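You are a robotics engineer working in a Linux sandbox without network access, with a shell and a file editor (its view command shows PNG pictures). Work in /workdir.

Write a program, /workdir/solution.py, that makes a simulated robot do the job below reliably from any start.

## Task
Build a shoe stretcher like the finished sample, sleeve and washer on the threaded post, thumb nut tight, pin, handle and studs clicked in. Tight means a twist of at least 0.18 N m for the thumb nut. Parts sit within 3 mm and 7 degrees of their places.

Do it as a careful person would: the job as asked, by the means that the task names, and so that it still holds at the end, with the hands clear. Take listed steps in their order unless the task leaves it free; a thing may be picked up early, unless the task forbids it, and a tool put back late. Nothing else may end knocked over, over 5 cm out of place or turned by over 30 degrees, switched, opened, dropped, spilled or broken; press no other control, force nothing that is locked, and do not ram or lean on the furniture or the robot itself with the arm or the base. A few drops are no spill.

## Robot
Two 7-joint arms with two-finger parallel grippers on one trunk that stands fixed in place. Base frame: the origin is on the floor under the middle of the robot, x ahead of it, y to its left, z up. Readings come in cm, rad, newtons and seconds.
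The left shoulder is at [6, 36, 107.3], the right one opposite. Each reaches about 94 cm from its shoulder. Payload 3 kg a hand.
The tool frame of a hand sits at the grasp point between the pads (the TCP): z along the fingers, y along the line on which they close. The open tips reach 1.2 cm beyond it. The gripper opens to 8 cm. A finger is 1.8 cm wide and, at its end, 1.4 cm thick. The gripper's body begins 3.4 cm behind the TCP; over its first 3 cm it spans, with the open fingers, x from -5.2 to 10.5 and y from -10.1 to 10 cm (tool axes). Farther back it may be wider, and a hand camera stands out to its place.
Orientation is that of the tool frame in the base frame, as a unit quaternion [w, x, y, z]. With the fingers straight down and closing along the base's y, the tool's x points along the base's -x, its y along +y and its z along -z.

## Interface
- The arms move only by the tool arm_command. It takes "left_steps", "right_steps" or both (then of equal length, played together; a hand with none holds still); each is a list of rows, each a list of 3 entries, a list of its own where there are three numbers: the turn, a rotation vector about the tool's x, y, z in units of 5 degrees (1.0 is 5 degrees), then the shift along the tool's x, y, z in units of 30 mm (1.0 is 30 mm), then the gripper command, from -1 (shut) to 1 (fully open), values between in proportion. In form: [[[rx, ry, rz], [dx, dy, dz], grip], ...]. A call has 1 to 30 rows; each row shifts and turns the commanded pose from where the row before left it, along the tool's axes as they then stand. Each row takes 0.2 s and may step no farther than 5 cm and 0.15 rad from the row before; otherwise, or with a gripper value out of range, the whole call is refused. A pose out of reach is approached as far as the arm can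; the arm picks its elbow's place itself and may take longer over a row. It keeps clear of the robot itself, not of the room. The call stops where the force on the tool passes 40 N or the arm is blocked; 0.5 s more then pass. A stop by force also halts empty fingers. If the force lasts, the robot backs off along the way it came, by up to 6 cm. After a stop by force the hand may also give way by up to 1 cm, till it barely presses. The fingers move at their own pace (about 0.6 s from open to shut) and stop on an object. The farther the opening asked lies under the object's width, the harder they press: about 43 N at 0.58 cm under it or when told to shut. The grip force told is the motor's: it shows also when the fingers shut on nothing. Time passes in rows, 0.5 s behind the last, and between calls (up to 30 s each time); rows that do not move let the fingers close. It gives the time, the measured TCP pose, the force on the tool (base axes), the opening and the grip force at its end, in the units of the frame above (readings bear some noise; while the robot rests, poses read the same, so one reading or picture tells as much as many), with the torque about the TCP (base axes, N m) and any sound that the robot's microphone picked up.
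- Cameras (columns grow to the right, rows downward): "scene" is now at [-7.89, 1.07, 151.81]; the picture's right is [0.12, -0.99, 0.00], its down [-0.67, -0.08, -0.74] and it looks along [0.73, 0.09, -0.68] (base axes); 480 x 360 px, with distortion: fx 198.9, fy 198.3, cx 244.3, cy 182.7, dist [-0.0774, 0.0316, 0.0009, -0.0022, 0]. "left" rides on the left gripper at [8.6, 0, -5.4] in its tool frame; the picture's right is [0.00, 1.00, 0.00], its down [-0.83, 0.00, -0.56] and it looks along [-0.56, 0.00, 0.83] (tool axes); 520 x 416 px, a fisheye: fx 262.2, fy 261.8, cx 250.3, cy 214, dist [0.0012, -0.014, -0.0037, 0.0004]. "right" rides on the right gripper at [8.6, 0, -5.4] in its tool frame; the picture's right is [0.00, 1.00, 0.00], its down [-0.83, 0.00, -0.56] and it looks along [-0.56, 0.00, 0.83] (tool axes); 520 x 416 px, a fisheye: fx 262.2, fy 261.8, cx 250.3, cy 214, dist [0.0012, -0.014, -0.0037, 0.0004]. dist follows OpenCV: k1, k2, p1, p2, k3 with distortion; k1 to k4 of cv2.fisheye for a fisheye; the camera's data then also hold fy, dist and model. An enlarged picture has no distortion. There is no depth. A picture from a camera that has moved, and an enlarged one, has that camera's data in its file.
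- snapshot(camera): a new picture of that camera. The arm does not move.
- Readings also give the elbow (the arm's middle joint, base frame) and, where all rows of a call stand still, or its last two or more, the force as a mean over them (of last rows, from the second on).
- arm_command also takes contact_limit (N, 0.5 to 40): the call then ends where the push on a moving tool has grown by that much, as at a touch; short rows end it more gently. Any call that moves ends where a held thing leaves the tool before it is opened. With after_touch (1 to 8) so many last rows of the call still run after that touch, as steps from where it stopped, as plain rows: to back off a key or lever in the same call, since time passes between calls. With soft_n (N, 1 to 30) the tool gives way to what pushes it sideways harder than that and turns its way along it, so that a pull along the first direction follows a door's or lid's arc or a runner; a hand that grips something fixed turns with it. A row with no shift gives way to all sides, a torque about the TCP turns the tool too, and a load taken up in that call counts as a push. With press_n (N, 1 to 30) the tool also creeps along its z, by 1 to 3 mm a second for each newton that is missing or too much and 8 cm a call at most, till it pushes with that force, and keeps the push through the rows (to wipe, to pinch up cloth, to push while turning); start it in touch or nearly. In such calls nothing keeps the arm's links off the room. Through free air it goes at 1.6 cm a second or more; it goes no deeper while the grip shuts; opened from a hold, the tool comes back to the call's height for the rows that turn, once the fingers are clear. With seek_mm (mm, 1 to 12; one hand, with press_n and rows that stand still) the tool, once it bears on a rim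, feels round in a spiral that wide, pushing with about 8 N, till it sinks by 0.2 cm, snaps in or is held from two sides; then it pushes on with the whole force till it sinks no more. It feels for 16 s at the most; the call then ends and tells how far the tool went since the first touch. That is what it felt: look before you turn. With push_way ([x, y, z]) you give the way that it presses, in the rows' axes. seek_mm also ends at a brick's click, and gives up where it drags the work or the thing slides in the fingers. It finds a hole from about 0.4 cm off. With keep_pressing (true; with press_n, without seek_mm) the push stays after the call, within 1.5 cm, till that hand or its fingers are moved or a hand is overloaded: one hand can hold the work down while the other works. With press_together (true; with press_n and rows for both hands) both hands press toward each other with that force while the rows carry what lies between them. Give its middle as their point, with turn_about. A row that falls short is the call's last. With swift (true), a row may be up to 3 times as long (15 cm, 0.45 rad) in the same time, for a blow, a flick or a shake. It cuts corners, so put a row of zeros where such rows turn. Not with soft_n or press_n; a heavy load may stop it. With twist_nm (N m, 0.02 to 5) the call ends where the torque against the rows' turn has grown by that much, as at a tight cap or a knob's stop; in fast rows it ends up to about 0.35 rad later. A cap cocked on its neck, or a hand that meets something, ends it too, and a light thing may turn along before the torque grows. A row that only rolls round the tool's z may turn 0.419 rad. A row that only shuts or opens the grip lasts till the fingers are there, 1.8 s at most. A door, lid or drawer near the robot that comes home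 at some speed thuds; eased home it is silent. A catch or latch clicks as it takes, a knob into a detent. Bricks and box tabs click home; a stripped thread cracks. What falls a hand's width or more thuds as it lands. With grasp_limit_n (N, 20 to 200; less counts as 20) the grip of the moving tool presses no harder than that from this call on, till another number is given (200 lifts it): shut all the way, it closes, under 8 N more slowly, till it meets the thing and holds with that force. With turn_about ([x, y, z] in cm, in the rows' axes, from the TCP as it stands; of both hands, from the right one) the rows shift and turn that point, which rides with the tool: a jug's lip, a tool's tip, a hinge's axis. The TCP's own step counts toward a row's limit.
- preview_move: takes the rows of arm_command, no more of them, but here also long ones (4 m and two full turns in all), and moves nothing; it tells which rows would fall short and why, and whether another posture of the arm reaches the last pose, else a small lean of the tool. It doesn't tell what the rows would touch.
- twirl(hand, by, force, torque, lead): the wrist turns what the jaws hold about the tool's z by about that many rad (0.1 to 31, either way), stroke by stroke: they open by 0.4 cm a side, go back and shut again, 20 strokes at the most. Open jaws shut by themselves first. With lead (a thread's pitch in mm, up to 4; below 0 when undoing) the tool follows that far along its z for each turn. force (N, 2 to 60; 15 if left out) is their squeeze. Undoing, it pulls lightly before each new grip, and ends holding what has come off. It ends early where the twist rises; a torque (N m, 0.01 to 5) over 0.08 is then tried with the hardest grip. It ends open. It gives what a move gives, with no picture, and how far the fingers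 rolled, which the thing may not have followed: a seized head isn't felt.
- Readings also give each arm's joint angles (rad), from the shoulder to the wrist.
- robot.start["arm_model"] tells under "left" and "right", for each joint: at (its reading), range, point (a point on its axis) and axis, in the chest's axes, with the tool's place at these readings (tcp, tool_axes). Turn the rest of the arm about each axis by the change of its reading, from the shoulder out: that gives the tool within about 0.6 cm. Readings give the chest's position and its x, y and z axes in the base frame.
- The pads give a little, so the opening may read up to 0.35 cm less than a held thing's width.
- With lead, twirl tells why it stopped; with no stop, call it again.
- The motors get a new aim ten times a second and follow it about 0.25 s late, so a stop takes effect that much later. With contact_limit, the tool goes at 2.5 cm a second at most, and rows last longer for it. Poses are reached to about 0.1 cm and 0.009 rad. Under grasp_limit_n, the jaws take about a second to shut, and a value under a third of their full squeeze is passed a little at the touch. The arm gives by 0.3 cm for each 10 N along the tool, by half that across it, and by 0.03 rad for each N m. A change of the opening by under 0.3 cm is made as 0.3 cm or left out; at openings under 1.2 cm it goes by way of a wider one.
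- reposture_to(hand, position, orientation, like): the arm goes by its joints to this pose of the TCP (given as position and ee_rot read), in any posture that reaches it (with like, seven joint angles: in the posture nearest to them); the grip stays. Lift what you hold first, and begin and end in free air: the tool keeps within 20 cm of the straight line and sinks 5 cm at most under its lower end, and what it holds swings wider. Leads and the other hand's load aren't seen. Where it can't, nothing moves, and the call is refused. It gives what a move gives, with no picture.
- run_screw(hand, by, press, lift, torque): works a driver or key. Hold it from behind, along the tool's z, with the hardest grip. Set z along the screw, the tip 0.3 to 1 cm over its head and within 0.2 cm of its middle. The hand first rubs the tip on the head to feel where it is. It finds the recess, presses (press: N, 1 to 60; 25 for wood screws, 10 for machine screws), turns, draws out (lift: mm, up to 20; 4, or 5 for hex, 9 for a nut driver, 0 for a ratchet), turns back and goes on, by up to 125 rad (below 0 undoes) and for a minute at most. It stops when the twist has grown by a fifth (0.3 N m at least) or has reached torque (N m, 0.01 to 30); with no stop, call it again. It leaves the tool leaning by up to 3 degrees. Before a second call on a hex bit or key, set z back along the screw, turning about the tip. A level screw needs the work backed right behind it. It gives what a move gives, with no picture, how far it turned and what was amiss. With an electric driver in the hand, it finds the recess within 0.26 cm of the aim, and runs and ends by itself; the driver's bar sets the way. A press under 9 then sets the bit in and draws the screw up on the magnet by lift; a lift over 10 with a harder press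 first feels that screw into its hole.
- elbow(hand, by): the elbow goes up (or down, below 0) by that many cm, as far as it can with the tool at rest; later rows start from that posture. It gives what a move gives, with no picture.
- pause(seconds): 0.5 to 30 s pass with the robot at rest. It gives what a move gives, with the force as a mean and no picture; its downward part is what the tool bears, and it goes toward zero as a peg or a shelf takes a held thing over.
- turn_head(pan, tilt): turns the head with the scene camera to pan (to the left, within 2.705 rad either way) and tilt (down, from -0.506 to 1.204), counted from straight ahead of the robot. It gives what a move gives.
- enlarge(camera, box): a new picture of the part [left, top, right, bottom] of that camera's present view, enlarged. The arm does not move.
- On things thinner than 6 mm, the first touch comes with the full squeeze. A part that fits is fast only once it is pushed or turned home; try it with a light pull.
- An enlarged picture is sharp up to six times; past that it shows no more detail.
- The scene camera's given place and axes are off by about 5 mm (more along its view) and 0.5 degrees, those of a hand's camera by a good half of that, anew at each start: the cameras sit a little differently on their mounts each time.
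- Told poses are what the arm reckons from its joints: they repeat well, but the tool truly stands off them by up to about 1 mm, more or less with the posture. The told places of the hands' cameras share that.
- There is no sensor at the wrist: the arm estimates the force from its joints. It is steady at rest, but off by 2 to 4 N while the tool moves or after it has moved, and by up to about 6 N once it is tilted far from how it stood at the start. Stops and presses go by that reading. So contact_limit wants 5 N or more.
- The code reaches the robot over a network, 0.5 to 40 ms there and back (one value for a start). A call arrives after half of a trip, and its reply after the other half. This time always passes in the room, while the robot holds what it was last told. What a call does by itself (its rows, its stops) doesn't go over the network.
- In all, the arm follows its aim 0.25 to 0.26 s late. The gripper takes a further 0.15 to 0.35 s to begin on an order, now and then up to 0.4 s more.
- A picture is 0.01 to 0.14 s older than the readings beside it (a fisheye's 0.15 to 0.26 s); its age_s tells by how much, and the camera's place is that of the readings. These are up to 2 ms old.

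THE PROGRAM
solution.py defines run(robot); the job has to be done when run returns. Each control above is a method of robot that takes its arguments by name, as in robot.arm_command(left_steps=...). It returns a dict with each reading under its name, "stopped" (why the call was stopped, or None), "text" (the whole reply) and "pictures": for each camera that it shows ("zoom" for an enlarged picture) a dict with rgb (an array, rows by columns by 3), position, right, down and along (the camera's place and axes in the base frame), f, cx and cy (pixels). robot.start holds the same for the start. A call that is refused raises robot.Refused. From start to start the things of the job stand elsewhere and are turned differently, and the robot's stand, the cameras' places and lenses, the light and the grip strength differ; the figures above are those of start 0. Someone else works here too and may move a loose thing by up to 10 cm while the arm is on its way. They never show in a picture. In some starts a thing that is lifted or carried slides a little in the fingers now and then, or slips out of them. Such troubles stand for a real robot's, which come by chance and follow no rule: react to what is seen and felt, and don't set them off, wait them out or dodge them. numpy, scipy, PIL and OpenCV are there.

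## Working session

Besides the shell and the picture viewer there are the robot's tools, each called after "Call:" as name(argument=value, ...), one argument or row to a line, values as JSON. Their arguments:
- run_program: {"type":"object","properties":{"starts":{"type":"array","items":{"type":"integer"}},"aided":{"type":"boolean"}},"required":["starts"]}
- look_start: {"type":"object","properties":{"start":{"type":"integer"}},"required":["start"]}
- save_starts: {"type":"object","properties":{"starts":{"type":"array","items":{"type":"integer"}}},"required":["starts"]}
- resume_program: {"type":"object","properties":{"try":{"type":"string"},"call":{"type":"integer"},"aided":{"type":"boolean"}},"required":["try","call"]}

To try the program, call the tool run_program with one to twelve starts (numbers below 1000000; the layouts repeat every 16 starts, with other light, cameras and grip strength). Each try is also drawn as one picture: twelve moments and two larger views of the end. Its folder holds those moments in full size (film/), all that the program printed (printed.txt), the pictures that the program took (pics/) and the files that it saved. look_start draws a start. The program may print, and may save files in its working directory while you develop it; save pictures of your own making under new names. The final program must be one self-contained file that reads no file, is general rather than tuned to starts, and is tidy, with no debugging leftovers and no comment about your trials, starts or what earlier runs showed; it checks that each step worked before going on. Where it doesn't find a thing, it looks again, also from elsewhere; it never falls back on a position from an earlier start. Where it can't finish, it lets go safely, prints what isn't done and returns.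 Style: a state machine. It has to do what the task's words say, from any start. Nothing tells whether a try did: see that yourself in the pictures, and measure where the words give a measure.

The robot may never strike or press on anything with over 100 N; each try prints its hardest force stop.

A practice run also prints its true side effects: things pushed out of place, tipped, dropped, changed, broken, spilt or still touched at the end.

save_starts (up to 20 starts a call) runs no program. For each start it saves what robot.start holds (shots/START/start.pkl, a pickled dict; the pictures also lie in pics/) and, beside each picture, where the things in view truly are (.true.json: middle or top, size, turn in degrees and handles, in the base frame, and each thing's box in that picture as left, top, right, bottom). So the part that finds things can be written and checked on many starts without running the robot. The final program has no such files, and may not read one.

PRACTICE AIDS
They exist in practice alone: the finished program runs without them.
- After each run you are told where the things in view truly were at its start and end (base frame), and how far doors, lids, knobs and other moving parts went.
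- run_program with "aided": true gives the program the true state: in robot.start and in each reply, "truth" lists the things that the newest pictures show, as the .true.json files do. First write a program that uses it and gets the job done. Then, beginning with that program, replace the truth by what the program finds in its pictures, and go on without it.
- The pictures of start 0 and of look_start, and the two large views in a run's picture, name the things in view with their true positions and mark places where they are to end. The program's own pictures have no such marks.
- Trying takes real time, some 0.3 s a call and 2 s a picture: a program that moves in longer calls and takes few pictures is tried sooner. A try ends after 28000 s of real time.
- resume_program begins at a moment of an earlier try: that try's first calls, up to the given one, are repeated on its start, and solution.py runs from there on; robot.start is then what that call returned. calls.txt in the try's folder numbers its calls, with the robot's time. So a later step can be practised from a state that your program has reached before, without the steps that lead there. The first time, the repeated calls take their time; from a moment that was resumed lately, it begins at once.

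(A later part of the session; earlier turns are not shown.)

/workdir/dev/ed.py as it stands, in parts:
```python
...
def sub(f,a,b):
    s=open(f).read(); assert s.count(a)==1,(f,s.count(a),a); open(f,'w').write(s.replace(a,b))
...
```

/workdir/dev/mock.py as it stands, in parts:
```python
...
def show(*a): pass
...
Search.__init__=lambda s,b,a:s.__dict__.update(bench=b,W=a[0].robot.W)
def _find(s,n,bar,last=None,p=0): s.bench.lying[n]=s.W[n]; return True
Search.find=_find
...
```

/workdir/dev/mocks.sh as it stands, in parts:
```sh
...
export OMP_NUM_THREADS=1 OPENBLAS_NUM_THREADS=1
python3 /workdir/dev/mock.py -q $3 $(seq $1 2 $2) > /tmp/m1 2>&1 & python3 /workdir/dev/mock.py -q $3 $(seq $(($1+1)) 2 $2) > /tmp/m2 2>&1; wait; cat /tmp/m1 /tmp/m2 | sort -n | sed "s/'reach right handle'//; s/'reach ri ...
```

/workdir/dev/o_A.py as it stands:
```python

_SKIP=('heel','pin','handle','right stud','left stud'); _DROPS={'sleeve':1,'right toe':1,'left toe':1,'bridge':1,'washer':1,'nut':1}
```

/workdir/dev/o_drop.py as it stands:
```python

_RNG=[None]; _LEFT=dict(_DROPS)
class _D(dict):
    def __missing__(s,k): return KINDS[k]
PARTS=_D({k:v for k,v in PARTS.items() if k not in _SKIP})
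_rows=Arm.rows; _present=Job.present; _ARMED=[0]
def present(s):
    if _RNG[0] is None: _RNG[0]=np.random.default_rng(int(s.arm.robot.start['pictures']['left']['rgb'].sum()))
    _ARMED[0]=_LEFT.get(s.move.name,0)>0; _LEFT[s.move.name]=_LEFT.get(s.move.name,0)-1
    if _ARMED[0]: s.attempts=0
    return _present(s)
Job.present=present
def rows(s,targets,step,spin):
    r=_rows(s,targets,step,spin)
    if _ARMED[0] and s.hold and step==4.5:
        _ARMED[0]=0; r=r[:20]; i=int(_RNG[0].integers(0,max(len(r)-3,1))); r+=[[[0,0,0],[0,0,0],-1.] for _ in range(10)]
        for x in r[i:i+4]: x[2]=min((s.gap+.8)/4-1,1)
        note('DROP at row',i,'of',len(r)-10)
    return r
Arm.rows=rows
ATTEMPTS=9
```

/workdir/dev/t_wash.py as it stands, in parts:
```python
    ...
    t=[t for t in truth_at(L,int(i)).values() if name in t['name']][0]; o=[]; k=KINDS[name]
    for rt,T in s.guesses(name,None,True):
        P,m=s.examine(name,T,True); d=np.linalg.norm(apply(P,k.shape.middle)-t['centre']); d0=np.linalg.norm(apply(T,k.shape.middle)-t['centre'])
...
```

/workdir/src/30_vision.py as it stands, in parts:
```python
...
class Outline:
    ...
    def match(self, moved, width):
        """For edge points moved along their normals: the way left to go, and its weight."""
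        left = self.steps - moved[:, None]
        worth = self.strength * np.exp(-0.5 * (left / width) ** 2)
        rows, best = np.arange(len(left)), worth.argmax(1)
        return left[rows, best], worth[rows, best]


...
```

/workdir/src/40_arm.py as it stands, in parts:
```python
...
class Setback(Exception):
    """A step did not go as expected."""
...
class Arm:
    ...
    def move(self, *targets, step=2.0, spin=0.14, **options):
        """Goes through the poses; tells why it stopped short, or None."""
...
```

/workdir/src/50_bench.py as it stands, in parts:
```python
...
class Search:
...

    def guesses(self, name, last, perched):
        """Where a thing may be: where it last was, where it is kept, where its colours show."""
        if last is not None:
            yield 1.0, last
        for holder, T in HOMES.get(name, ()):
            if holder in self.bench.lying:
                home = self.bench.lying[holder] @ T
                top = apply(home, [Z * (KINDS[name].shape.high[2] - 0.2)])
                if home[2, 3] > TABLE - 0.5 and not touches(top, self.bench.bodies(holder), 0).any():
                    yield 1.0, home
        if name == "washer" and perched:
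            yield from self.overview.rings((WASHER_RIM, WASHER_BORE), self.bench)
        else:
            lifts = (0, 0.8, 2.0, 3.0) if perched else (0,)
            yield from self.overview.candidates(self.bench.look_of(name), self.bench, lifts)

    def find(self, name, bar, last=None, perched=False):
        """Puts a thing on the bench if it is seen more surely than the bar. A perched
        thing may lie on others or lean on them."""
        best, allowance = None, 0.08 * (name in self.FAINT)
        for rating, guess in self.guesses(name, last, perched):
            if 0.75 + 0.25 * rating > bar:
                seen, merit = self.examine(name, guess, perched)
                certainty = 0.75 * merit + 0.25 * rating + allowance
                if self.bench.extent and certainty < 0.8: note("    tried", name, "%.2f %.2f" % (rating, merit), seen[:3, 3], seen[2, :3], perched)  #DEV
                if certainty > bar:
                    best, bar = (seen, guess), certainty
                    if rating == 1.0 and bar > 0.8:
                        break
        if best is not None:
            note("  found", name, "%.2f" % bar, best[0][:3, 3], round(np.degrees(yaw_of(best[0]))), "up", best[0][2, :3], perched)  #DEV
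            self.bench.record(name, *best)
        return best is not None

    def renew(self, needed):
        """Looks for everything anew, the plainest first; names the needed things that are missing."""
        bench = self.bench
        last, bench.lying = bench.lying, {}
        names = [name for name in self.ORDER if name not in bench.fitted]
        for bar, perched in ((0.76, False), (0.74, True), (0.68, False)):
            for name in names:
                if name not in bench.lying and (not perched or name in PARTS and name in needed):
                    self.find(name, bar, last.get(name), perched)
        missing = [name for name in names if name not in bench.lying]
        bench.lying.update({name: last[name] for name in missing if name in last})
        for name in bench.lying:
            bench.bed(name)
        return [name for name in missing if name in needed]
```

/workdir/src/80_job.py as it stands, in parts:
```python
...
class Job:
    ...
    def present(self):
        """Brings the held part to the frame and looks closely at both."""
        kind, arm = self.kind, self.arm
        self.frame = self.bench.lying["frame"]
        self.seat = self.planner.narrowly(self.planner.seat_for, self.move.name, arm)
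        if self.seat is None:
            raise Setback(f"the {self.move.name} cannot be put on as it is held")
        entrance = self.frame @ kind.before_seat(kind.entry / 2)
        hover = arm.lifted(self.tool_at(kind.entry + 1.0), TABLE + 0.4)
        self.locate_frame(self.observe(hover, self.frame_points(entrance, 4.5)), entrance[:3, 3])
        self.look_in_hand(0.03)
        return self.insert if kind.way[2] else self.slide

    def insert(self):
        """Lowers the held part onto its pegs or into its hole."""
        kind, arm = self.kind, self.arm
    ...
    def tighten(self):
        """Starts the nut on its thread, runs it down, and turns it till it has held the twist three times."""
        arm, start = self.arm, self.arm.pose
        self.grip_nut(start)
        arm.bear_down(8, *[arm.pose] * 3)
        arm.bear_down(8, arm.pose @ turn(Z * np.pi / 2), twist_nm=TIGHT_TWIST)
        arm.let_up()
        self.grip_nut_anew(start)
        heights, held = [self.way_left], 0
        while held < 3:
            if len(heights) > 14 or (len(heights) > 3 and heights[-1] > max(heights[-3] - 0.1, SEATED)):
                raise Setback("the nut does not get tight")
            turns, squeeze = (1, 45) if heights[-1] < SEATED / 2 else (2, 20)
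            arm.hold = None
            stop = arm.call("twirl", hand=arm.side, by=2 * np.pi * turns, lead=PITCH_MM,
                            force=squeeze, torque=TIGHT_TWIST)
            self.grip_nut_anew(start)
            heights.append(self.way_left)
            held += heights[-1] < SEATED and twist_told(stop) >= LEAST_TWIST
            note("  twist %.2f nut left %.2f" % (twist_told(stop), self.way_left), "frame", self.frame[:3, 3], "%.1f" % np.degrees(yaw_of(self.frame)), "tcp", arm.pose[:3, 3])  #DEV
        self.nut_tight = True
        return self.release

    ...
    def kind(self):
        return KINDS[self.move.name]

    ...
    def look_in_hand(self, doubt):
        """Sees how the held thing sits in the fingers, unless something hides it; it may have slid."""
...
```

Call:
run_program(
  starts=[108,109,110,111,112,114,115,120],
  aided=false,
)

```text
start 108: the program ran to its end; ended at 809 s after 505 calls; force stops 0; side effects: none; picture: runs/032_start108/film.png
truly, at the start (base frame, cm): stretcher frame middle [62.0, -9.6, 78.4], turned 0.0 degrees; spreader sleeve middle [64.2, 10.0, 77.3], turned 150.0 degrees; left toe half middle [55.1, 24.9, 77.4], turned 1.0 degrees; right toe half middle [65.4, 25.5, 77.4], turned 11.0 degrees; bridge plate middle [55.5, -17.1, 77.4], turned -90.0 degrees; washer middle [53.9, -8.8, 79.0], turned -88.0 degrees; stretcher heel middle [67.1, -40.5, 78.0], turned -107.0 degrees; thumb nut middle [51.7, -33.1, 76.7], turned 148.0 degrees; lock pin middle [53.4, 4.3, 78.0], turned -88.0 degrees; stretcher handle middle [67.0, -23.3, 76.7], turned 34.0 degrees; pressure stud middle [53.1, 13.8, 78.4], turned -88.0 degrees; pressure stud middle [53.2, 9.1, 78.4], turned -88.0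 degrees; rest block middle [55.5, -17.1, 76.6], turned -90.0 degrees; finished sample stretcher middle [76.0, 15.1, 78.8], turned 0.0 degrees; peg block middle [53.5, 2.3, 77.4], turned -88.0 degrees; shoe box lid middle [90.1, -24.9, 99.8], turned -90.0 degrees
truly, at the end (base frame, cm): stretcher frame middle [61.9, -9.6, 78.4], turned 2.0 degrees; spreader sleeve middle [61.7, -2.6, 77.6], turned 176.0 degrees; left toe half middle [59.6, 1.4, 77.7], turned 3.0 degrees; right toe half middle [63.3, 1.5, 77.7], turned 2.0 degrees; bridge plate middle [61.7, -2.7, 79.3], turned 2.0 degrees; washer middle [61.7, -2.7, 79.6], turned -51.0 degrees; stretcher heel middle [62.1, -15.1, 78.0], turned 1.0 degrees; thumb nut middle [61.7, -2.6, 80.4], turned 84.0 degrees; lock pin middle [62.1, -15.1, 79.3], turned -91.0 degrees; stretcher handle middle [62.3, -20.2, 79.1], turned -179.0 degrees; pressure stud middle [59.8, 1.5, 79.3], turned -57.0 degrees; pressure stud middle [63.2, 1.6, 79.2], turned -88.0 degrees
truly, parts that move: stapler arm turns from 0 (shut) to 9 (open) degrees: -0 at the start, -0 to -0 on the way, -0 at the end
present: the part left the fingers
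The shoe stretcher is built.
[505 809s] real 1213 s, cpu 68 s, 380 MB

start 109: the program ran to its end; ended at 794 s after 477 calls; force stops 0; side effects: none; picture: runs/032_start109/film.png
truly, at the start (base frame, cm): stretcher frame middle [74.5, 2.9, 78.4], turned -6.0 degrees; spreader sleeve middle [78.7, 20.0, 77.3], turned 113.0 degrees; left toe half middle [66.2, 26.6, 77.4], turned 19.0 degrees; right toe half middle [73.7, 25.1, 77.4], turned -1.0 degrees; bridge plate middle [67.5, -24.9, 77.4], turned -104.0 degrees; washer middle [64.0, -12.4, 79.0], turned -88.0 degrees; stretcher heel middle [71.0, -35.9, 78.0], turned -118.0 degrees; thumb nut middle [80.0, -17.0, 76.7], turned -124.0 degrees; lock pin middle [63.4, 0.8, 78.0], turned -88.0 degrees; stretcher handle middle [68.9, -7.3, 76.7], turned -113.0 degrees; pressure stud middle [63.0, 10.3, 78.4], turned -88.0 degrees; pressure stud middle [63.2, 5.6, 78.4], turned -88.0 degrees; rest block middle [67.5, -24.9, 76.6], turned -104.0 degrees; peg block middle [63.5, -1.2, 77.4], turned -88.0 degrees; finished sample stretcher middle [86.0, 15.1, 78.8], turned 0.0 degrees
truly, at the end (base frame, cm): stretcher frame middle [74.2, 3.5, 78.4], turned -6.0 degrees; spreader sleeve middle [74.9, 10.4, 77.6], turned 108.0 degrees; left toe half middle [73.5, 14.7, 77.7], turned -5.0 degrees; right toe half middle [77.1, 14.3, 77.7], turned -6.0 degrees; bridge plate middle [74.9, 10.4, 79.3], turned -6.0 degrees; washer middle [74.9, 10.3, 79.6], turned -126.0 degrees; stretcher heel middle [73.6, -2.1, 78.0], turned -6.0 degrees; thumb nut middle [74.9, 10.4, 80.4], turned -144.0 degrees; lock pin middle [73.6, -2.0, 79.3], turned -99.0 degrees; stretcher handle middle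 [73.1, -7.1, 79.1], turned -7.0 degrees; pressure stud middle [73.6, 14.7, 79.2], turned -65.0 degrees; pressure stud middle [77.0, 14.4, 79.2], turned -95.0 degrees
truly, parts that move: stapler arm turns from 0 (shut) to 9 (open) degrees: -0 at the start, -0 to -0 on the way, -0 at the end
The shoe stretcher is built.
[477 794s] real 1105 s, cpu 64 s, 374 MB

start 110: the program ran to its end; ended at 776 s after 494 calls; force stops 0; side effects: none; picture: runs/032_start110/film.png
truly, at the start (base frame, cm): stretcher frame middle [60.4, 5.4, 78.4], turned 4.0 degrees; spreader sleeve middle [68.7, -5.5, 77.3], turned -52.0 degrees; left toe half middle [59.3, 30.3, 77.4], turned -6.0 degrees; right toe half middle [66.9, 28.1, 77.4], turned -11.0 degrees; bridge plate middle [52.5, -13.4, 77.4], turned -125.0 degrees; washer middle [53.0, 6.6, 79.0], turned -86.0 degrees; stretcher heel middle [61.2, -24.4, 78.0], turned -144.0 degrees; thumb nut middle [50.4, -22.9, 76.7], turned -176.0 degrees; lock pin middle [51.9, 19.8, 78.0], turned -86.0 degrees; stretcher handle middle [59.8, -13.3, 76.7], turned -10.0 degrees; pressure stud middle [51.2, 29.2, 78.4], turned -86.0 degrees; pressure stud middle [51.6, 24.6, 78.4], turned -86.0 degrees; rest block middle [52.5, -13.4, 76.6], turned -125.0 degrees; shoe box lid middle [90.2, -34.7, 90.9], turned -91.0 degrees; shoe box middle [90.2, -34.7, 89.3], turned -90.0 degrees; shoe box lid middle [90.1, -14.9, 99.8], turned -90.0 degrees
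truly, at the end (base frame, cm): stretcher frame middle [60.3, 5.4, 78.4], turned 5.0 degrees; spreader sleeve middle [59.8, 12.3, 77.6], turned 17.0 degrees; left toe half middle [57.6, 16.2, 77.7], turned 5.0 degrees; right toe half middle [61.2, 16.5, 77.7], turned 6.0 degrees; bridge plate middle [59.8, 12.2, 79.3], turned -175.0 degrees; washer middle [59.8, 12.2, 79.6], turned -146.0 degrees; stretcher heel middle [60.8, -0.1, 78.0], turned 5.0 degrees; thumb nut middle [59.7, 12.3, 80.4], turned 84.0 degrees; lock pin middle [60.8, -0.2, 79.3], turned -87.0 degrees; stretcher handle middle [61.2, -5.2, 79.1], turned -176.0 degrees; pressure stud middle [57.8, 16.3, 79.2], turned -54.0 degrees; pressure stud middle [61.1, 16.6, 79.2], turned -85.0 degrees
The shoe stretcher is built.
[494 776s] real 1172 s, cpu 59 s, 368 MB

start 111: the program ran to its end; ended at 840 s after 514 calls; force stops 0; side effects: none; picture: runs/032_start111/film.png
truly, at the start (base frame, cm): stretcher frame middle [61.3, -4.8, 78.4], turned -3.0 degrees; spreader sleeve middle [47.0, 23.0, 77.3], turned -175.0 degrees; left toe half middle [54.6, 14.9, 77.4], turned 0.0 degrees; right toe half middle [62.6, 21.4, 77.4], turned -12.0 degrees; bridge plate middle [47.2, -28.8, 77.4], turned -88.0 degrees; washer middle [49.1, -19.1, 79.0], turned -84.0 degrees; stretcher heel middle [51.1, -35.6, 78.0], turned -96.0 degrees; thumb nut middle [51.2, -43.8, 76.7], turned -14.0 degrees; lock pin middle [47.7, -5.9, 78.0], turned -84.0 degrees; stretcher handle middle [60.9, -27.5, 76.7], turned -122.0 degrees; pressure stud middle [46.7, 3.5, 78.4], turned -84.0 degrees; pressure stud middle [47.2, -1.2, 78.4], turned -84.0 degrees; shoe box lid middle [85.1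, -29.9, 99.8], turned -90.0 degrees; rest block middle [47.2, -28.8, 76.6], turned -88.0 degrees; empty size 38 shoe box middle [85.1, -29.9, 98.3], turned -90.0 degrees; shoe box lid middle [85.2, -29.7, 90.9], turned -91.0 degrees
truly, at the end (base frame, cm): stretcher frame middle [58.2, -3.5, 78.4], turned -11.0 degrees; spreader sleeve middle [59.5, 3.3, 77.6], turned -154.0 degrees; left toe half middle [58.5, 7.6, 77.7], turned -11.0 degrees; right toe half middle [62.1, 7.0, 77.7], turned -10.0 degrees; bridge plate middle [59.5, 3.2, 79.3], turned 169.0 degrees; washer middle [59.5, 3.2, 79.6], turned -162.0 degrees; stretcher heel middle [57.2, -9.0, 78.0], turned -11.0 degrees; thumb nut middle [59.5, 3.3, 80.4], turned -59.0 degrees; lock pin middle [57.1, -9.0, 79.3], turned -103.0 degrees; stretcher handle middle [56.2, -14.0, 79.1], turned 169.0 degrees; pressure stud middle [58.7, 7.7, 79.2], turned -41.0 degrees; pressure stud middle [61.9, 7.1, 79.2], turned -70.0 degrees; rest block middle [47.2, -28.8, 76.6], turned -88.0 degrees
truly, parts that move: stapler arm turns from 0 (shut) to 9 (open) degrees: -0 at the start, -0 to -0 on the way, -0 at the end
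The shoe stretcher is built.
[514 840s] real 1246 s, cpu 89 s, 387 MB

start 112: the program ran to its end; ended at 1057 s after 719 calls; force stops 0; side effects: none; picture: runs/032_start112/film.png
truly, at the start (base frame, cm): stretcher frame middle [75.4, 11.8, 78.4], turned 177.0 degrees; spreader sleeve middle [69.8, 10.5, 77.3], turned -7.0 degrees; left toe half middle [62.3, 35.5, 77.4], turned -12.0 degrees; right toe half middle [78.9, 31.3, 77.4], turned -1.0 degrees; bridge plate middle [68.9, -4.1, 77.4], turned -106.0 degrees; washer middle [62.3, -3.1, 79.0], turned -88.0 degrees; stretcher heel middle [79.5, -8.3, 78.0], turned 117.0 degrees; thumb nut middle [71.4, -30.2, 76.7], turned -109.0 degrees; lock pin middle [61.7, 10.1, 78.0], turned -88.0 degrees; stretcher handle middle [74.0, -21.3, 76.7], turned -170.0 degrees; pressure stud middle [61.4, 19.5, 78.4], turned -88.0 degrees; pressure stud middle [61.6, 14.9, 78.4], turned -88.0 degrees; rest block middle [68.9, -4.1, 76.6], turned -106.0 degrees; peg block middle [61.8, 8.1, 77.4], turned -88.0 degrees
truly, at the end (base frame, cm): stretcher frame middle [68.6, 16.9, 78.4], turned 178.0 degrees; spreader sleeve middle [68.4, 9.9, 77.6], turned 42.0 degrees; left toe half middle [70.1, 5.8, 77.7], turned 179.0 degrees; right toe half middle [66.4, 6.0, 77.7], turned 179.0 degrees; bridge plate middle [68.3, 10.0, 79.3], turned 178.0 degrees; washer middle [68.4, 10.1, 79.6], turned -152.0 degrees; stretcher heel middle [68.8, 22.5, 78.0], turned 178.0 degrees; thumb nut middle [68.4, 10.0, 80.4], turned -168.0 degrees; lock pin middle [68.8, 22.5, 79.3], turned -59.0 degrees; stretcher handle middle [68.9, 27.6, 79.1], turned 0.0 degrees; pressure stud middle [70.0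, 5.7, 79.2], turned -92.0 degrees; pressure stud middle [66.6, 5.9, 79.2], turned -92.0 degrees
truly, parts that move: stapler arm turns from 0 (shut) to 9 (open) degrees: -0 at the start, -0 to -0 on the way, -0 at the end
insert: the part left the fingers
fetch: the right toe is not where it was expected
fetch: the right toe is not where it was expected
The shoe stretcher is built.
[719 1057s] real 1500 s, cpu 124 s, 402 MB

start 114: the program ran to its end; ended at 721 s after 460 calls; force stops 0; side effects: none; picture: runs/032_start114/film.png
truly, at the start (base frame, cm): stretcher frame middle [67.2, -1.0, 78.4], turned 7.0 degrees; spreader sleeve middle [56.1, 19.5, 77.3], turned -6.0 degrees; left toe half middle [63.4, 23.4, 77.4], turned 0.0 degrees; right toe half middle [70.7, 22.8, 77.4], turned 26.0 degrees; bridge plate middle [56.5, -19.2, 77.4], turned -100.0 degrees; washer middle [59.6, -12.3, 79.0], turned -87.0 degrees; stretcher heel middle [67.4, -26.6, 78.0], turned -25.0 degrees; thumb nut middle [76.4, -19.7, 76.7], turned -6.0 degrees; lock pin middle [58.8, 0.9, 78.0], turned -87.0 degrees; stretcher handle middle [59.2, -5.6, 79.5], turned -87.0 degrees; pressure stud middle [58.3, 10.4, 78.4], turned -87.0 degrees; pressure stud middle [58.6, 5.7, 78.4], turned -87.0 degrees; rest block middle [56.5, -19.2, 76.6], turned -100.0 degrees; peg block middle [58.9, -1.1, 77.4], turned -87.0 degrees; sample sign middle [82.0, -7.5, 77.7], turned -90.0 degrees; shoe box lid middle [95.1, -24.9, 99.8], turned -90.0 degrees
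truly, at the end (base frame, cm): stretcher frame middle [67.1, -0.6, 78.4], turned 6.0 degrees; spreader sleeve middle [66.2, 6.3, 77.6], turned 32.0 degrees; left toe half middle [64.0, 10.2, 77.7], turned 7.0 degrees; right toe half middle [67.7, 10.6, 77.7], turned 8.0 degrees; bridge plate middle [66.3, 6.3, 79.3], turned -173.0 degrees; washer middle [66.3, 6.3, 79.6], turned -121.0 degrees; stretcher heel middle [67.7, -6.1, 78.0], turned 6.0 degrees; thumb nut middle [66.3, 6.3, 80.4], turned 11.0 degrees; lock pin middle [67.7, -6.1, 79.3], turned -86.0 degrees; stretcher handle middle [68.2, -11.2, 79.1], turned -175.0 degrees; pressure stud middle [64.1, 10.3, 79.3], turned 127.0 degrees; pressure stud middle [67.5, 10.7, 79.3], turned -82.0 degrees
truly, parts that move: stapler arm turns from 0 (shut) to 9 (open) degrees: -0 at the start, -0 to -0 on the way, -0 at the end
The shoe stretcher is built.
[460 721s] real 1080 s, cpu 47 s, 357 MB

start 115: the program ran to its end; ended at 868 s after 543 calls; force stops 0; side effects: none; picture: runs/032_start115/film.png
truly, at the start (base frame, cm): stretcher frame middle [77.7, -12.9, 78.4], turned 4.0 degrees; spreader sleeve middle [71.4, -18.4, 77.3], turned -74.0 degrees; left toe half middle [61.4, 17.1, 77.4], turned -3.0 degrees; right toe half middle [76.3, 18.4, 77.4], turned 8.0 degrees; bridge plate middle [64.9, -30.3, 77.4], turned -59.0 degrees; washer middle [62.0, -16.9, 79.0], turned -95.0 degrees; stretcher heel middle [69.1, -40.7, 78.0], turned -67.0 degrees; thumb nut middle [73.3, -29.5, 76.7], turned -27.0 degrees; lock pin middle [63.1, -3.8, 78.0], turned -95.0 degrees; stretcher handle middle [66.1, -12.4, 76.7], turned 138.0 degrees; pressure stud middle [63.9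, 5.7, 78.4], turned -95.0 degrees; pressure stud middle [63.5, 1.0, 78.4], turned -95.0 degrees; rest block middle [64.9, -30.3, 76.6], turned -59.0 degrees; peg block middle [62.9, -5.8, 77.4], turned -95.0 degrees; finished sample stretcher middle [86.0, 10.1, 78.8], turned 0.0 degrees
truly, at the end (base frame, cm): stretcher frame middle [72.7, -3.8, 78.4], turned 8.0 degrees; spreader sleeve middle [71.7, 3.2, 77.6], turned -74.0 degrees; left toe half middle [69.3, 6.9, 77.7], turned 8.0 degrees; right toe half middle [73.0, 7.4, 77.7], turned 9.0 degrees; bridge plate middle [71.7, 3.1, 79.3], turned 8.0 degrees; washer middle [71.7, 3.0, 79.6], turned -22.0 degrees; stretcher heel middle [73.5, -9.3, 78.0], turned 8.0 degrees; thumb nut middle [71.7, 3.1, 80.4], turned -84.0 degrees; lock pin middle [73.5, -9.3, 79.3], turned -116.0 degrees; stretcher handle middle [74.2, -14.3, 79.1], turned -173.0 degrees; pressure stud middle [69.4, 7.0, 79.3], turned -172.0 degrees; pressure stud middle [72.8, 7.5, 79.3], turned -82.0 degrees
truly, parts that move: stapler arm turns from 0 (shut) to 9 (open) degrees: -0 at the start, -0 to -0 on the way, -0 at the end
fetch: the right toe is not where it was expected
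The shoe stretcher is built.
[543 868s] real 1282 s, cpu 95 s, 382 MB

start 120: the program ran to its end; ended at 798 s after 484 calls; force stops 0; side effects: none; picture: runs/032_start120/film.png
truly, at the start (base frame, cm): stretcher frame middle [79.0, -4.4, 78.4], turned 10.0 degrees; spreader sleeve middle [80.0, -22.4, 77.3], turned 38.0 degrees; left toe half middle [70.4, 20.0, 77.4], turned -28.0 degrees; right toe half middle [81.2, 20.7, 77.4], turned 16.0 degrees; bridge plate middle [68.8, -31.4, 77.4], turned -68.0 degrees; washer middle [69.3, -15.0, 79.0], turned -94.0 degrees; stretcher heel middle [79.0, -41.4, 78.0], turned -56.0 degrees; thumb nut middle [72.2, -44.0, 76.7], turned -111.0 degrees; lock pin middle [70.2, -1.9, 78.0], turned -94.0 degrees; stretcher handle middle [79.2, -29.2, 76.7], turned 178.0 degrees; pressure stud middle [70.9, 7.6, 78.4], turned -94.0 degrees; pressure stud middle [70.6, 2.9, 78.4], turned -94.0 degrees; rest block middle [68.8, -31.4, 76.6], turned -68.0 degrees; peg block middle [70.1, -3.9, 77.4], turned -94.0 degrees; finished sample stretcher middle [91.0, 10.1, 78.8], turned 0.0 degrees
truly, at the end (base frame, cm): stretcher frame middle [78.9, -4.3, 78.4], turned 10.0 degrees; spreader sleeve middle [77.6, 2.6, 77.6], turned 79.0 degrees; left toe half middle [75.1, 6.2, 77.7], turned 10.0 degrees; right toe half middle [78.8, 6.9, 77.7], turned 10.0 degrees; bridge plate middle [77.7, 2.5, 79.3], turned -170.0 degrees; washer middle [77.6, 2.6, 79.6], turned 70.0 degrees; stretcher heel middle [79.8, -9.7, 78.0], turned 10.0 degrees; thumb nut middle [77.6, 2.6, 80.4], turned 14.0 degrees; lock pin middle [79.8, -9.7, 79.3], turned -112.0 degrees; stretcher handle middle [80.7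, -14.7, 79.1], turned -171.0 degrees; pressure stud middle [75.3, 6.4, 79.2], turned 100.0 degrees; pressure stud middle [78.6, 6.9, 79.2], turned -80.0 degrees
truly, parts that move: stapler arm turns from 0 (shut) to 9 (open) degrees: -0 at the start, -0 to -0 on the way, -0 at the end
The shoe stretcher is built.
[484 798s] real 1139 s, cpu 59 s, 375 MB
```

```bash
cd /workdir; cp -r src dev/backup/src_032; grep -v "site\|tried\|== " runs/032_start112/notes.txt | grep -v "found \(sample\|peg\|rest\|heel\|pin\|handle\|left\|right stud\|frame\|washer\|bridge\|nut\)" | grep -B3 -A2 "SETBACK" | cut -c1-150; grep "plan" runs/032_start112/notes.txt | sed 's/.*plan //; s/ cost 0//; s/grasp //; s/to None//' | tr '\n' ';'; echo; for r in runs/03[12]_start*; do [ -f $r/notes.txt ] && echo $(basename $r) $(grep "  twist" $r/notes.txt | sed 's/.*twist //; s/ nut left /@/; s/ frame.*//' | tr '\n' ' '); done
```

```text
[163 170s]   down [ 0.   -0.03  3.39] [-1.   0.2 -1.9]
[167 172s]   in hand sup 0.83 seen 0.61 moved [ 0.04  0.15 -0.19] [-3.3 -0.9  0.1] gap 1.66
[169 175s]   > stopped in row 1 (left hand): the held thing left the tool
[169 175s] SETBACK the part left the fingers
[191 187s] plan right toe left grasp 15 cost 0 to None
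[199 205s]   frame sup 0.80 seen 0.38 [68.61 10.51 75.97] moved [ 0.07 -0.01 -0.03] [0.  0.1 0. ]
[199 205s]   see right toe sup 0.21 seen 0.89 [68.34 10.27 75.74] moved [-0.2  -0.24 -0.56] [-2.2  5.8 -1.7]
[199 205s] SETBACK the right toe is not where it was expected
[211 218s]   found right toe 0.88 [63.27 31.05 78.89] -102 up [-0.06 -0.06 -1.  ] False
[221 218s] plan left toe left grasp 8 cost 0 to [75.84 25.15 76.  ]
--
[243 266s]   see left toe sup 0.99 seen 1.00 [75.88 25.19 76.04] moved [0.04 0.04 0.04] [ 0.2 -0.2 -0.1]
[243 266s] plan right toe left grasp 37 cost 0 to [ 67.64 -10.07  77.8 ]
[249 273s]   see right toe sup 0.21 seen 0.94 [64.6  30.94 79.08] moved [ 1.33 -0.1   0.19] [-1.4  3.8  7.7]
[249 273s] SETBACK the right toe is not where it was expected
[269 285s]   found right toe 0.89 [68.45 10.69 79.72] -172 up [-0.3  -0.35  0.89] True
[269 285s] plan right toe left grasp -1 cost 0 to [78.85 10.93 79.69]
sleeve left 0 to [73.5 -3.5 76. ];frame left 1 to [68.51 10.5  76.  ];sleeve left 0 ;right toe left 15 ;right toe left 15 ;left toe left 8 to [75.84 25.15 76.  ];right toe left 37 to [ 67.64 -10.07  77.8 ];right toe left -1 to [78.85 10.93 79.69];right toe left 15 ;left toe left 15 ;bridge left 1 ;washer left 0 ;nut right 0 ;nut right 0 ;heel right 10 to [ 69.53 -11.52  76.65];heel left 0 ;pin left 0 ;handle right 16 to [ 74.68 -10.05  76.8 ];handle left 8 ;handle left 0 ;right stud left 0 ;left stud left 0 ;
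031_start100 0.00@0.36 0.00@0.16 0.00@-0.00 0.35@0.00 0.35@0.00 0.35@-0.00
031_start101 0.00@0.40 0.00@0.20 0.35@0.02 0.35@0.03 0.35@0.02
031_start102 0.00@0.38 0.00@0.17 0.35@-0.00 0.35@-0.00 0.35@0.00
031_start103 0.00@0.43 0.00@0.21 0.00@0.04 0.35@0.04 0.35@0.04 0.35@0.04
031_start104 0.00@0.38 0.00@0.19 0.00@0.01 0.35@-0.00 0.35@-0.00 0.35@-0.00
031_start105 0.00@0.36 0.00@0.16 0.00@0.00 0.35@-0.00 0.35@-0.00 0.35@-0.00
031_start106 0.00@0.41 0.00@0.22 0.34@0.03 0.35@0.02 0.35@0.03
031_start107 0.00@0.36 0.00@0.15 0.00@0.00 0.35@0.00 0.35@-0.00 0.35@0.00
031_start96 0.00@0.39 0.00@0.19 0.35@0.01 0.35@0.00 0.35@0.02
031_start97 0.00@0.35 0.00@0.16 0.00@0.00 0.35@-0.00 0.35@-0.00 0.35@0.00
031_start98
032_start108 0.00@0.32 0.00@0.11 0.29@0.00 0.35@0.00 0.35@-0.00
032_start109 0.00@0.34 0.00@0.16 0.35@0.00 0.35@0.00 0.35@0.00
032_start110 0.00@0.38 0.00@0.16 0.00@-0.00 0.35@-0.00 0.35@0.00 0.35@-0.00
032_start111 0.00@0.39 0.00@0.17 0.00@-0.00 0.35@0.00 0.35@0.00 0.35@-0.00
032_start112 0.00@0.38 0.00@0.18 0.35@0.00 0.35@0.00 0.35@0.00
032_start114 0.00@0.35 0.00@0.15 0.30@-0.00 0.35@0.00 0.35@0.00
032_start115 0.00@0.30 0.00@0.10 0.00@-0.00 0.35@-0.00 0.35@-0.00 0.35@-0.00
032_start120 0.00@0.36 0.00@0.16 0.00@-0.00 0.35@-0.00 0.35@-0.00 0.35@-0.00
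```

```bash
cd /workdir && cat > dev/stats.py <<'EOF'
import sys,re,glob,collections
S=collections.defaultdict(list)
for f in sorted(sum((glob.glob('/workdir/runs/%s*/notes.txt'%a) for a in sys.argv[1:]),[])):
    for seg in re.split(r'\] plan ',open(f).read())[1:]:
        m=re.match(r'(.*) (left|right) grasp (-?\d+) .*to (None|\[)',seg)
        if m[4]!='None' or 'DROP' in seg or 'aligned' not in seg: continue
        S[m[1].replace('left ','').replace('right ',''),int(m[3])].append(str(seg.count('aligned'))+('!%s'%f.split('/')[3] if 'SETBACK' in seg else ''))
for k in sorted(S): print(k,' '.join(S[k]))
EOF
python3 dev/stats.py 025 026 027 028 031 032; grep -A42 "plan right toe" runs/032_start112/notes.txt | head -n 30 | grep -v "==" | cut -c1-140
```

```text
('bridge', 0) 1 1 1 1 1 1 1 1 1 1
('bridge', 1) 1 1 1 1 1
('bridge', 3) 1
('bridge', 4) 1 1 1 1 1 1 1
('bridge', 6) 1 1 1 1 1
('bridge', 7) 1
('bridge', 11) 1
('handle', 0) 1 1 1 1 1 1 1 1 1 1!028_start2 1 1 1 1 1 1 1 1 1 1 1 1 1 1 1 1 1 1 1
('handle', 8) 1 1 1 1 1 1 1 1 1 1 2 1 1 2 1 1 2 1 1 1 1 1 1 1 1 1 1 1
('nut', 0) 1 1 1 1 1 1 2 1 2 1 1
('nut', 1) 2 1 1 1 1 1 1 1 1 1!031_start96 1 1 1
('nut', 6) 1 1 1
('nut', 10) 1
('pin', 0) 1 1 1 1 1 2 1 1 1 1 1 1 1 2 1 1 1 1 1 1 2 1 1 1 1 1 1 1 1
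('pin', 1) 1 1
('pin', 21) 1 2 1
('pin', 24) 1
('sleeve', 0) 1 1 1 1 1 1 2 1 1 1 1 1 1 1 1 1 1 1 1
('sleeve', 1) 1 1 1 1 1 1
('sleeve', 4) 1 1 1 1 1
('stud', 0) 1 1 1 1 1 1 2 1 1 1 1 1 1 1 1 1 1 1 1 1 1 1 1 1 1 1 1 1 1 1 1 1 1 1 1 1 1 1 1 1 1
('stud', 1) 1 1 1 1 1 1 1 1 1 1 1 1 1
('stud', 13) 1
('toe', 0) 1 1 1 1 1 1 1 1 1 1 1 1 1 1 1 1 1 1 1 1 1 1 1 1 1 1 1 1 1 1 1 1 1 1 1 1
('toe', 1) 1 1 1 1
('toe', 7) 1
('toe', 14) 1 1 1 1 1 1 1 1 1 1 1 1 1 1 1 1 1 1 1 1 1 1 1 1 1 1 1 1 1 1 1 1 1 1
('toe', 15) 1 1 1 1 1 1 1 1!032_start112 1 1
('washer', 0) 1 11!025_start22 1 2 1 1 1 1 1 1 2 1 1 1 1 1 1 1 1 1
('washer', 1) 1 1 1 1 1 1
('washer', 4) 1
('washer', 6) 2 1 1!031_start98 2
[138 136s] plan right toe left grasp 15 cost 0 to None
[144 145s]   see right toe sup 0.95 seen 1.00 [77.08 27.23 76.03] moved [0.08 0.03 0.03] [-0.1 -0.3 -0.2]
[146 148s]   closed, off [-0.03 -0.    0.01] gap 1.91 of 2.1 28.0
[148 149s]   in hand sup 0.84 seen 0.71 moved [ 0.03  0.01 -0.06] [-0.8 -0.1  0. ] gap 1.91
[157 164s]   frame sup 0.85 seen 0.49 [68.61 10.56 75.99] moved [ 0.01  0.02 -0.01] [ 0.   0.2 -0. ]
[158 164s]     wide fit 0.62 > 0.25
[158 164s]   in hand sup 0.62 seen 0.59 moved [-0.25  0.09  0.54] [-5.7 -1.7 -0.6] gap 1.66
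[162 168s]   aligned [ 0.01 -0.04  3.76] depth 0.00
[163 170s]   > stopped in row 7 (left hand): touch
[163 170s]   down [ 0.   -0.03  3.39] [-1.   0.2 -1.9]
[167 172s]   in hand sup 0.83 seen 0.61 moved [ 0.04  0.15 -0.19] [-3.3 -0.9  0.1] gap 1.66
[169 175s]   > stopped in row 1 (left hand): the held thing left the tool
[169 175s] SETBACK the part left the fingers
[179 187s]   found sample 0.96 [85.96 29.42 76.03] 0 up [-0.01  0.    1.  ] False
[180 187s]   found peg block 1.05 [61.85  8.03 76.09] -88 up [ 0. -0.  1.] False
[181 187s]     tried frame 1.00 0.61 [68.54 10.52 76.05] [0. 0. 1.] False
[181 187s]     tried frame 0.86 0.62 [68.54 10.52 76.05] [0. 0. 1.] False
[181 187s]     tried frame 0.73 0.61 [68.54 10.52 76.05] [0. 0. 1.] False
[181 187s]     tried frame 0.68 0.30 [68.55 13.29 75.97] [-0. -0.  1.] False
[181 187s]     tried frame 0.67 0.62 [68.54 10.52 76.05] [0. 0. 1.] False
[181 187s]     tried frame 0.62 0.62 [68.54 10.51 76.05] [0. 0. 1.] False
[181 187s]     tried frame 0.62 0.61 [68.54 10.52 76.05] [0. 0. 1.] False
[181 187s]     tried frame 0.56 0.43 [68.53  8.12 76.01] [0. 0. 1.] False
[181 187s]     tried frame 0.52 0.34 [68.5  13.65 76.07] [-0.  0.  1.] False
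[181 187s]   found frame 0.79 [68.54 10.52 76.05] -180 up [0. 0. 1.] False
```

```bash
cd /workdir && cat > /tmp/e.py <<'EOF'
exec(open('/workdir/dev/ed.py').read())
sub(J,'''        self.look_in_hand(0.03)
        return self.insert if kind.way[2] else self.slide
''','''        self.look_in_hand(0.03)
        if arm.gap < arm.hold.gap - 0.2:
            raise Setback(f"the {self.move.name} is sliding out of the fingers")
        return self.insert if kind.way[2] else self.slide
''')
sub(B,'''    def guesses(self, name, last, perched):
        """Where a thing may be: where it last was, where it is kept, where its colours show."""
        if last is not None:
            yield 1.0, last
''','''    def guesses(self, name, perched):
        """Where a thing may be, with ratings: where it is kept, and where it seems to show."""
''')
sub(B,'''    def find(self, name, bar, last=None, perched=False):
        """Puts a thing on the bench if it is seen more surely than the bar. A perched
        thing may lie on others or lean on them."""
        best, allowance = None, 0.08 * (name in self.FAINT)
        for rating, guess in self.guesses(name, last, perched):
''','''    def find(self, name, bar, last=None, perched=False, anywhere=True):
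        """Puts a thing on the bench if it is seen more surely than the bar. A perched
        thing may lie on others or lean on them."""
        best, allowance = None, 0.08 * (name in self.FAINT)
        for rating, guess in itertools.chain([] if last is None else [(1.0, last)],
                                             self.guesses(name, perched) if anywhere else []):
''')
sub(B,'''        for bar, perched in ((0.76, False), (0.74, True), (0.68, False)):
''','''        for name in names:
            self.find(name, 0.85, last.get(name), anywhere=False)
        for bar, perched in ((0.76, False), (0.74, True), (0.68, False)):
''')
sub('dev/mock.py','last=None,p=0)','last=None,p=0,anywhere=1)')
sub('dev/t_wash.py','s.guesses(name,None,True)','s.guesses(name,True)')
EOF
python3 /tmp/e.py && python3 build.py dev dev/o_A.py dev/o_drop.py && export OMP_NUM_THREADS=1 OPENBLAS_NUM_THREADS=1 && python3 dev/replay.py 025_start25 | cut -c1-300
```

```text
2553 lines
UNKNOWN ATTR {'integers'}
025_start25 sample .92, sample .99, peg block .98, frame .92, right toe .00, left toe .99, heel .96, bridge .97, rest block .00, right stud .00, left stud .00, handle .81, nut .99, sleeve .97, pin .08, washer .93, ('plan', 'frame', 'right')
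```

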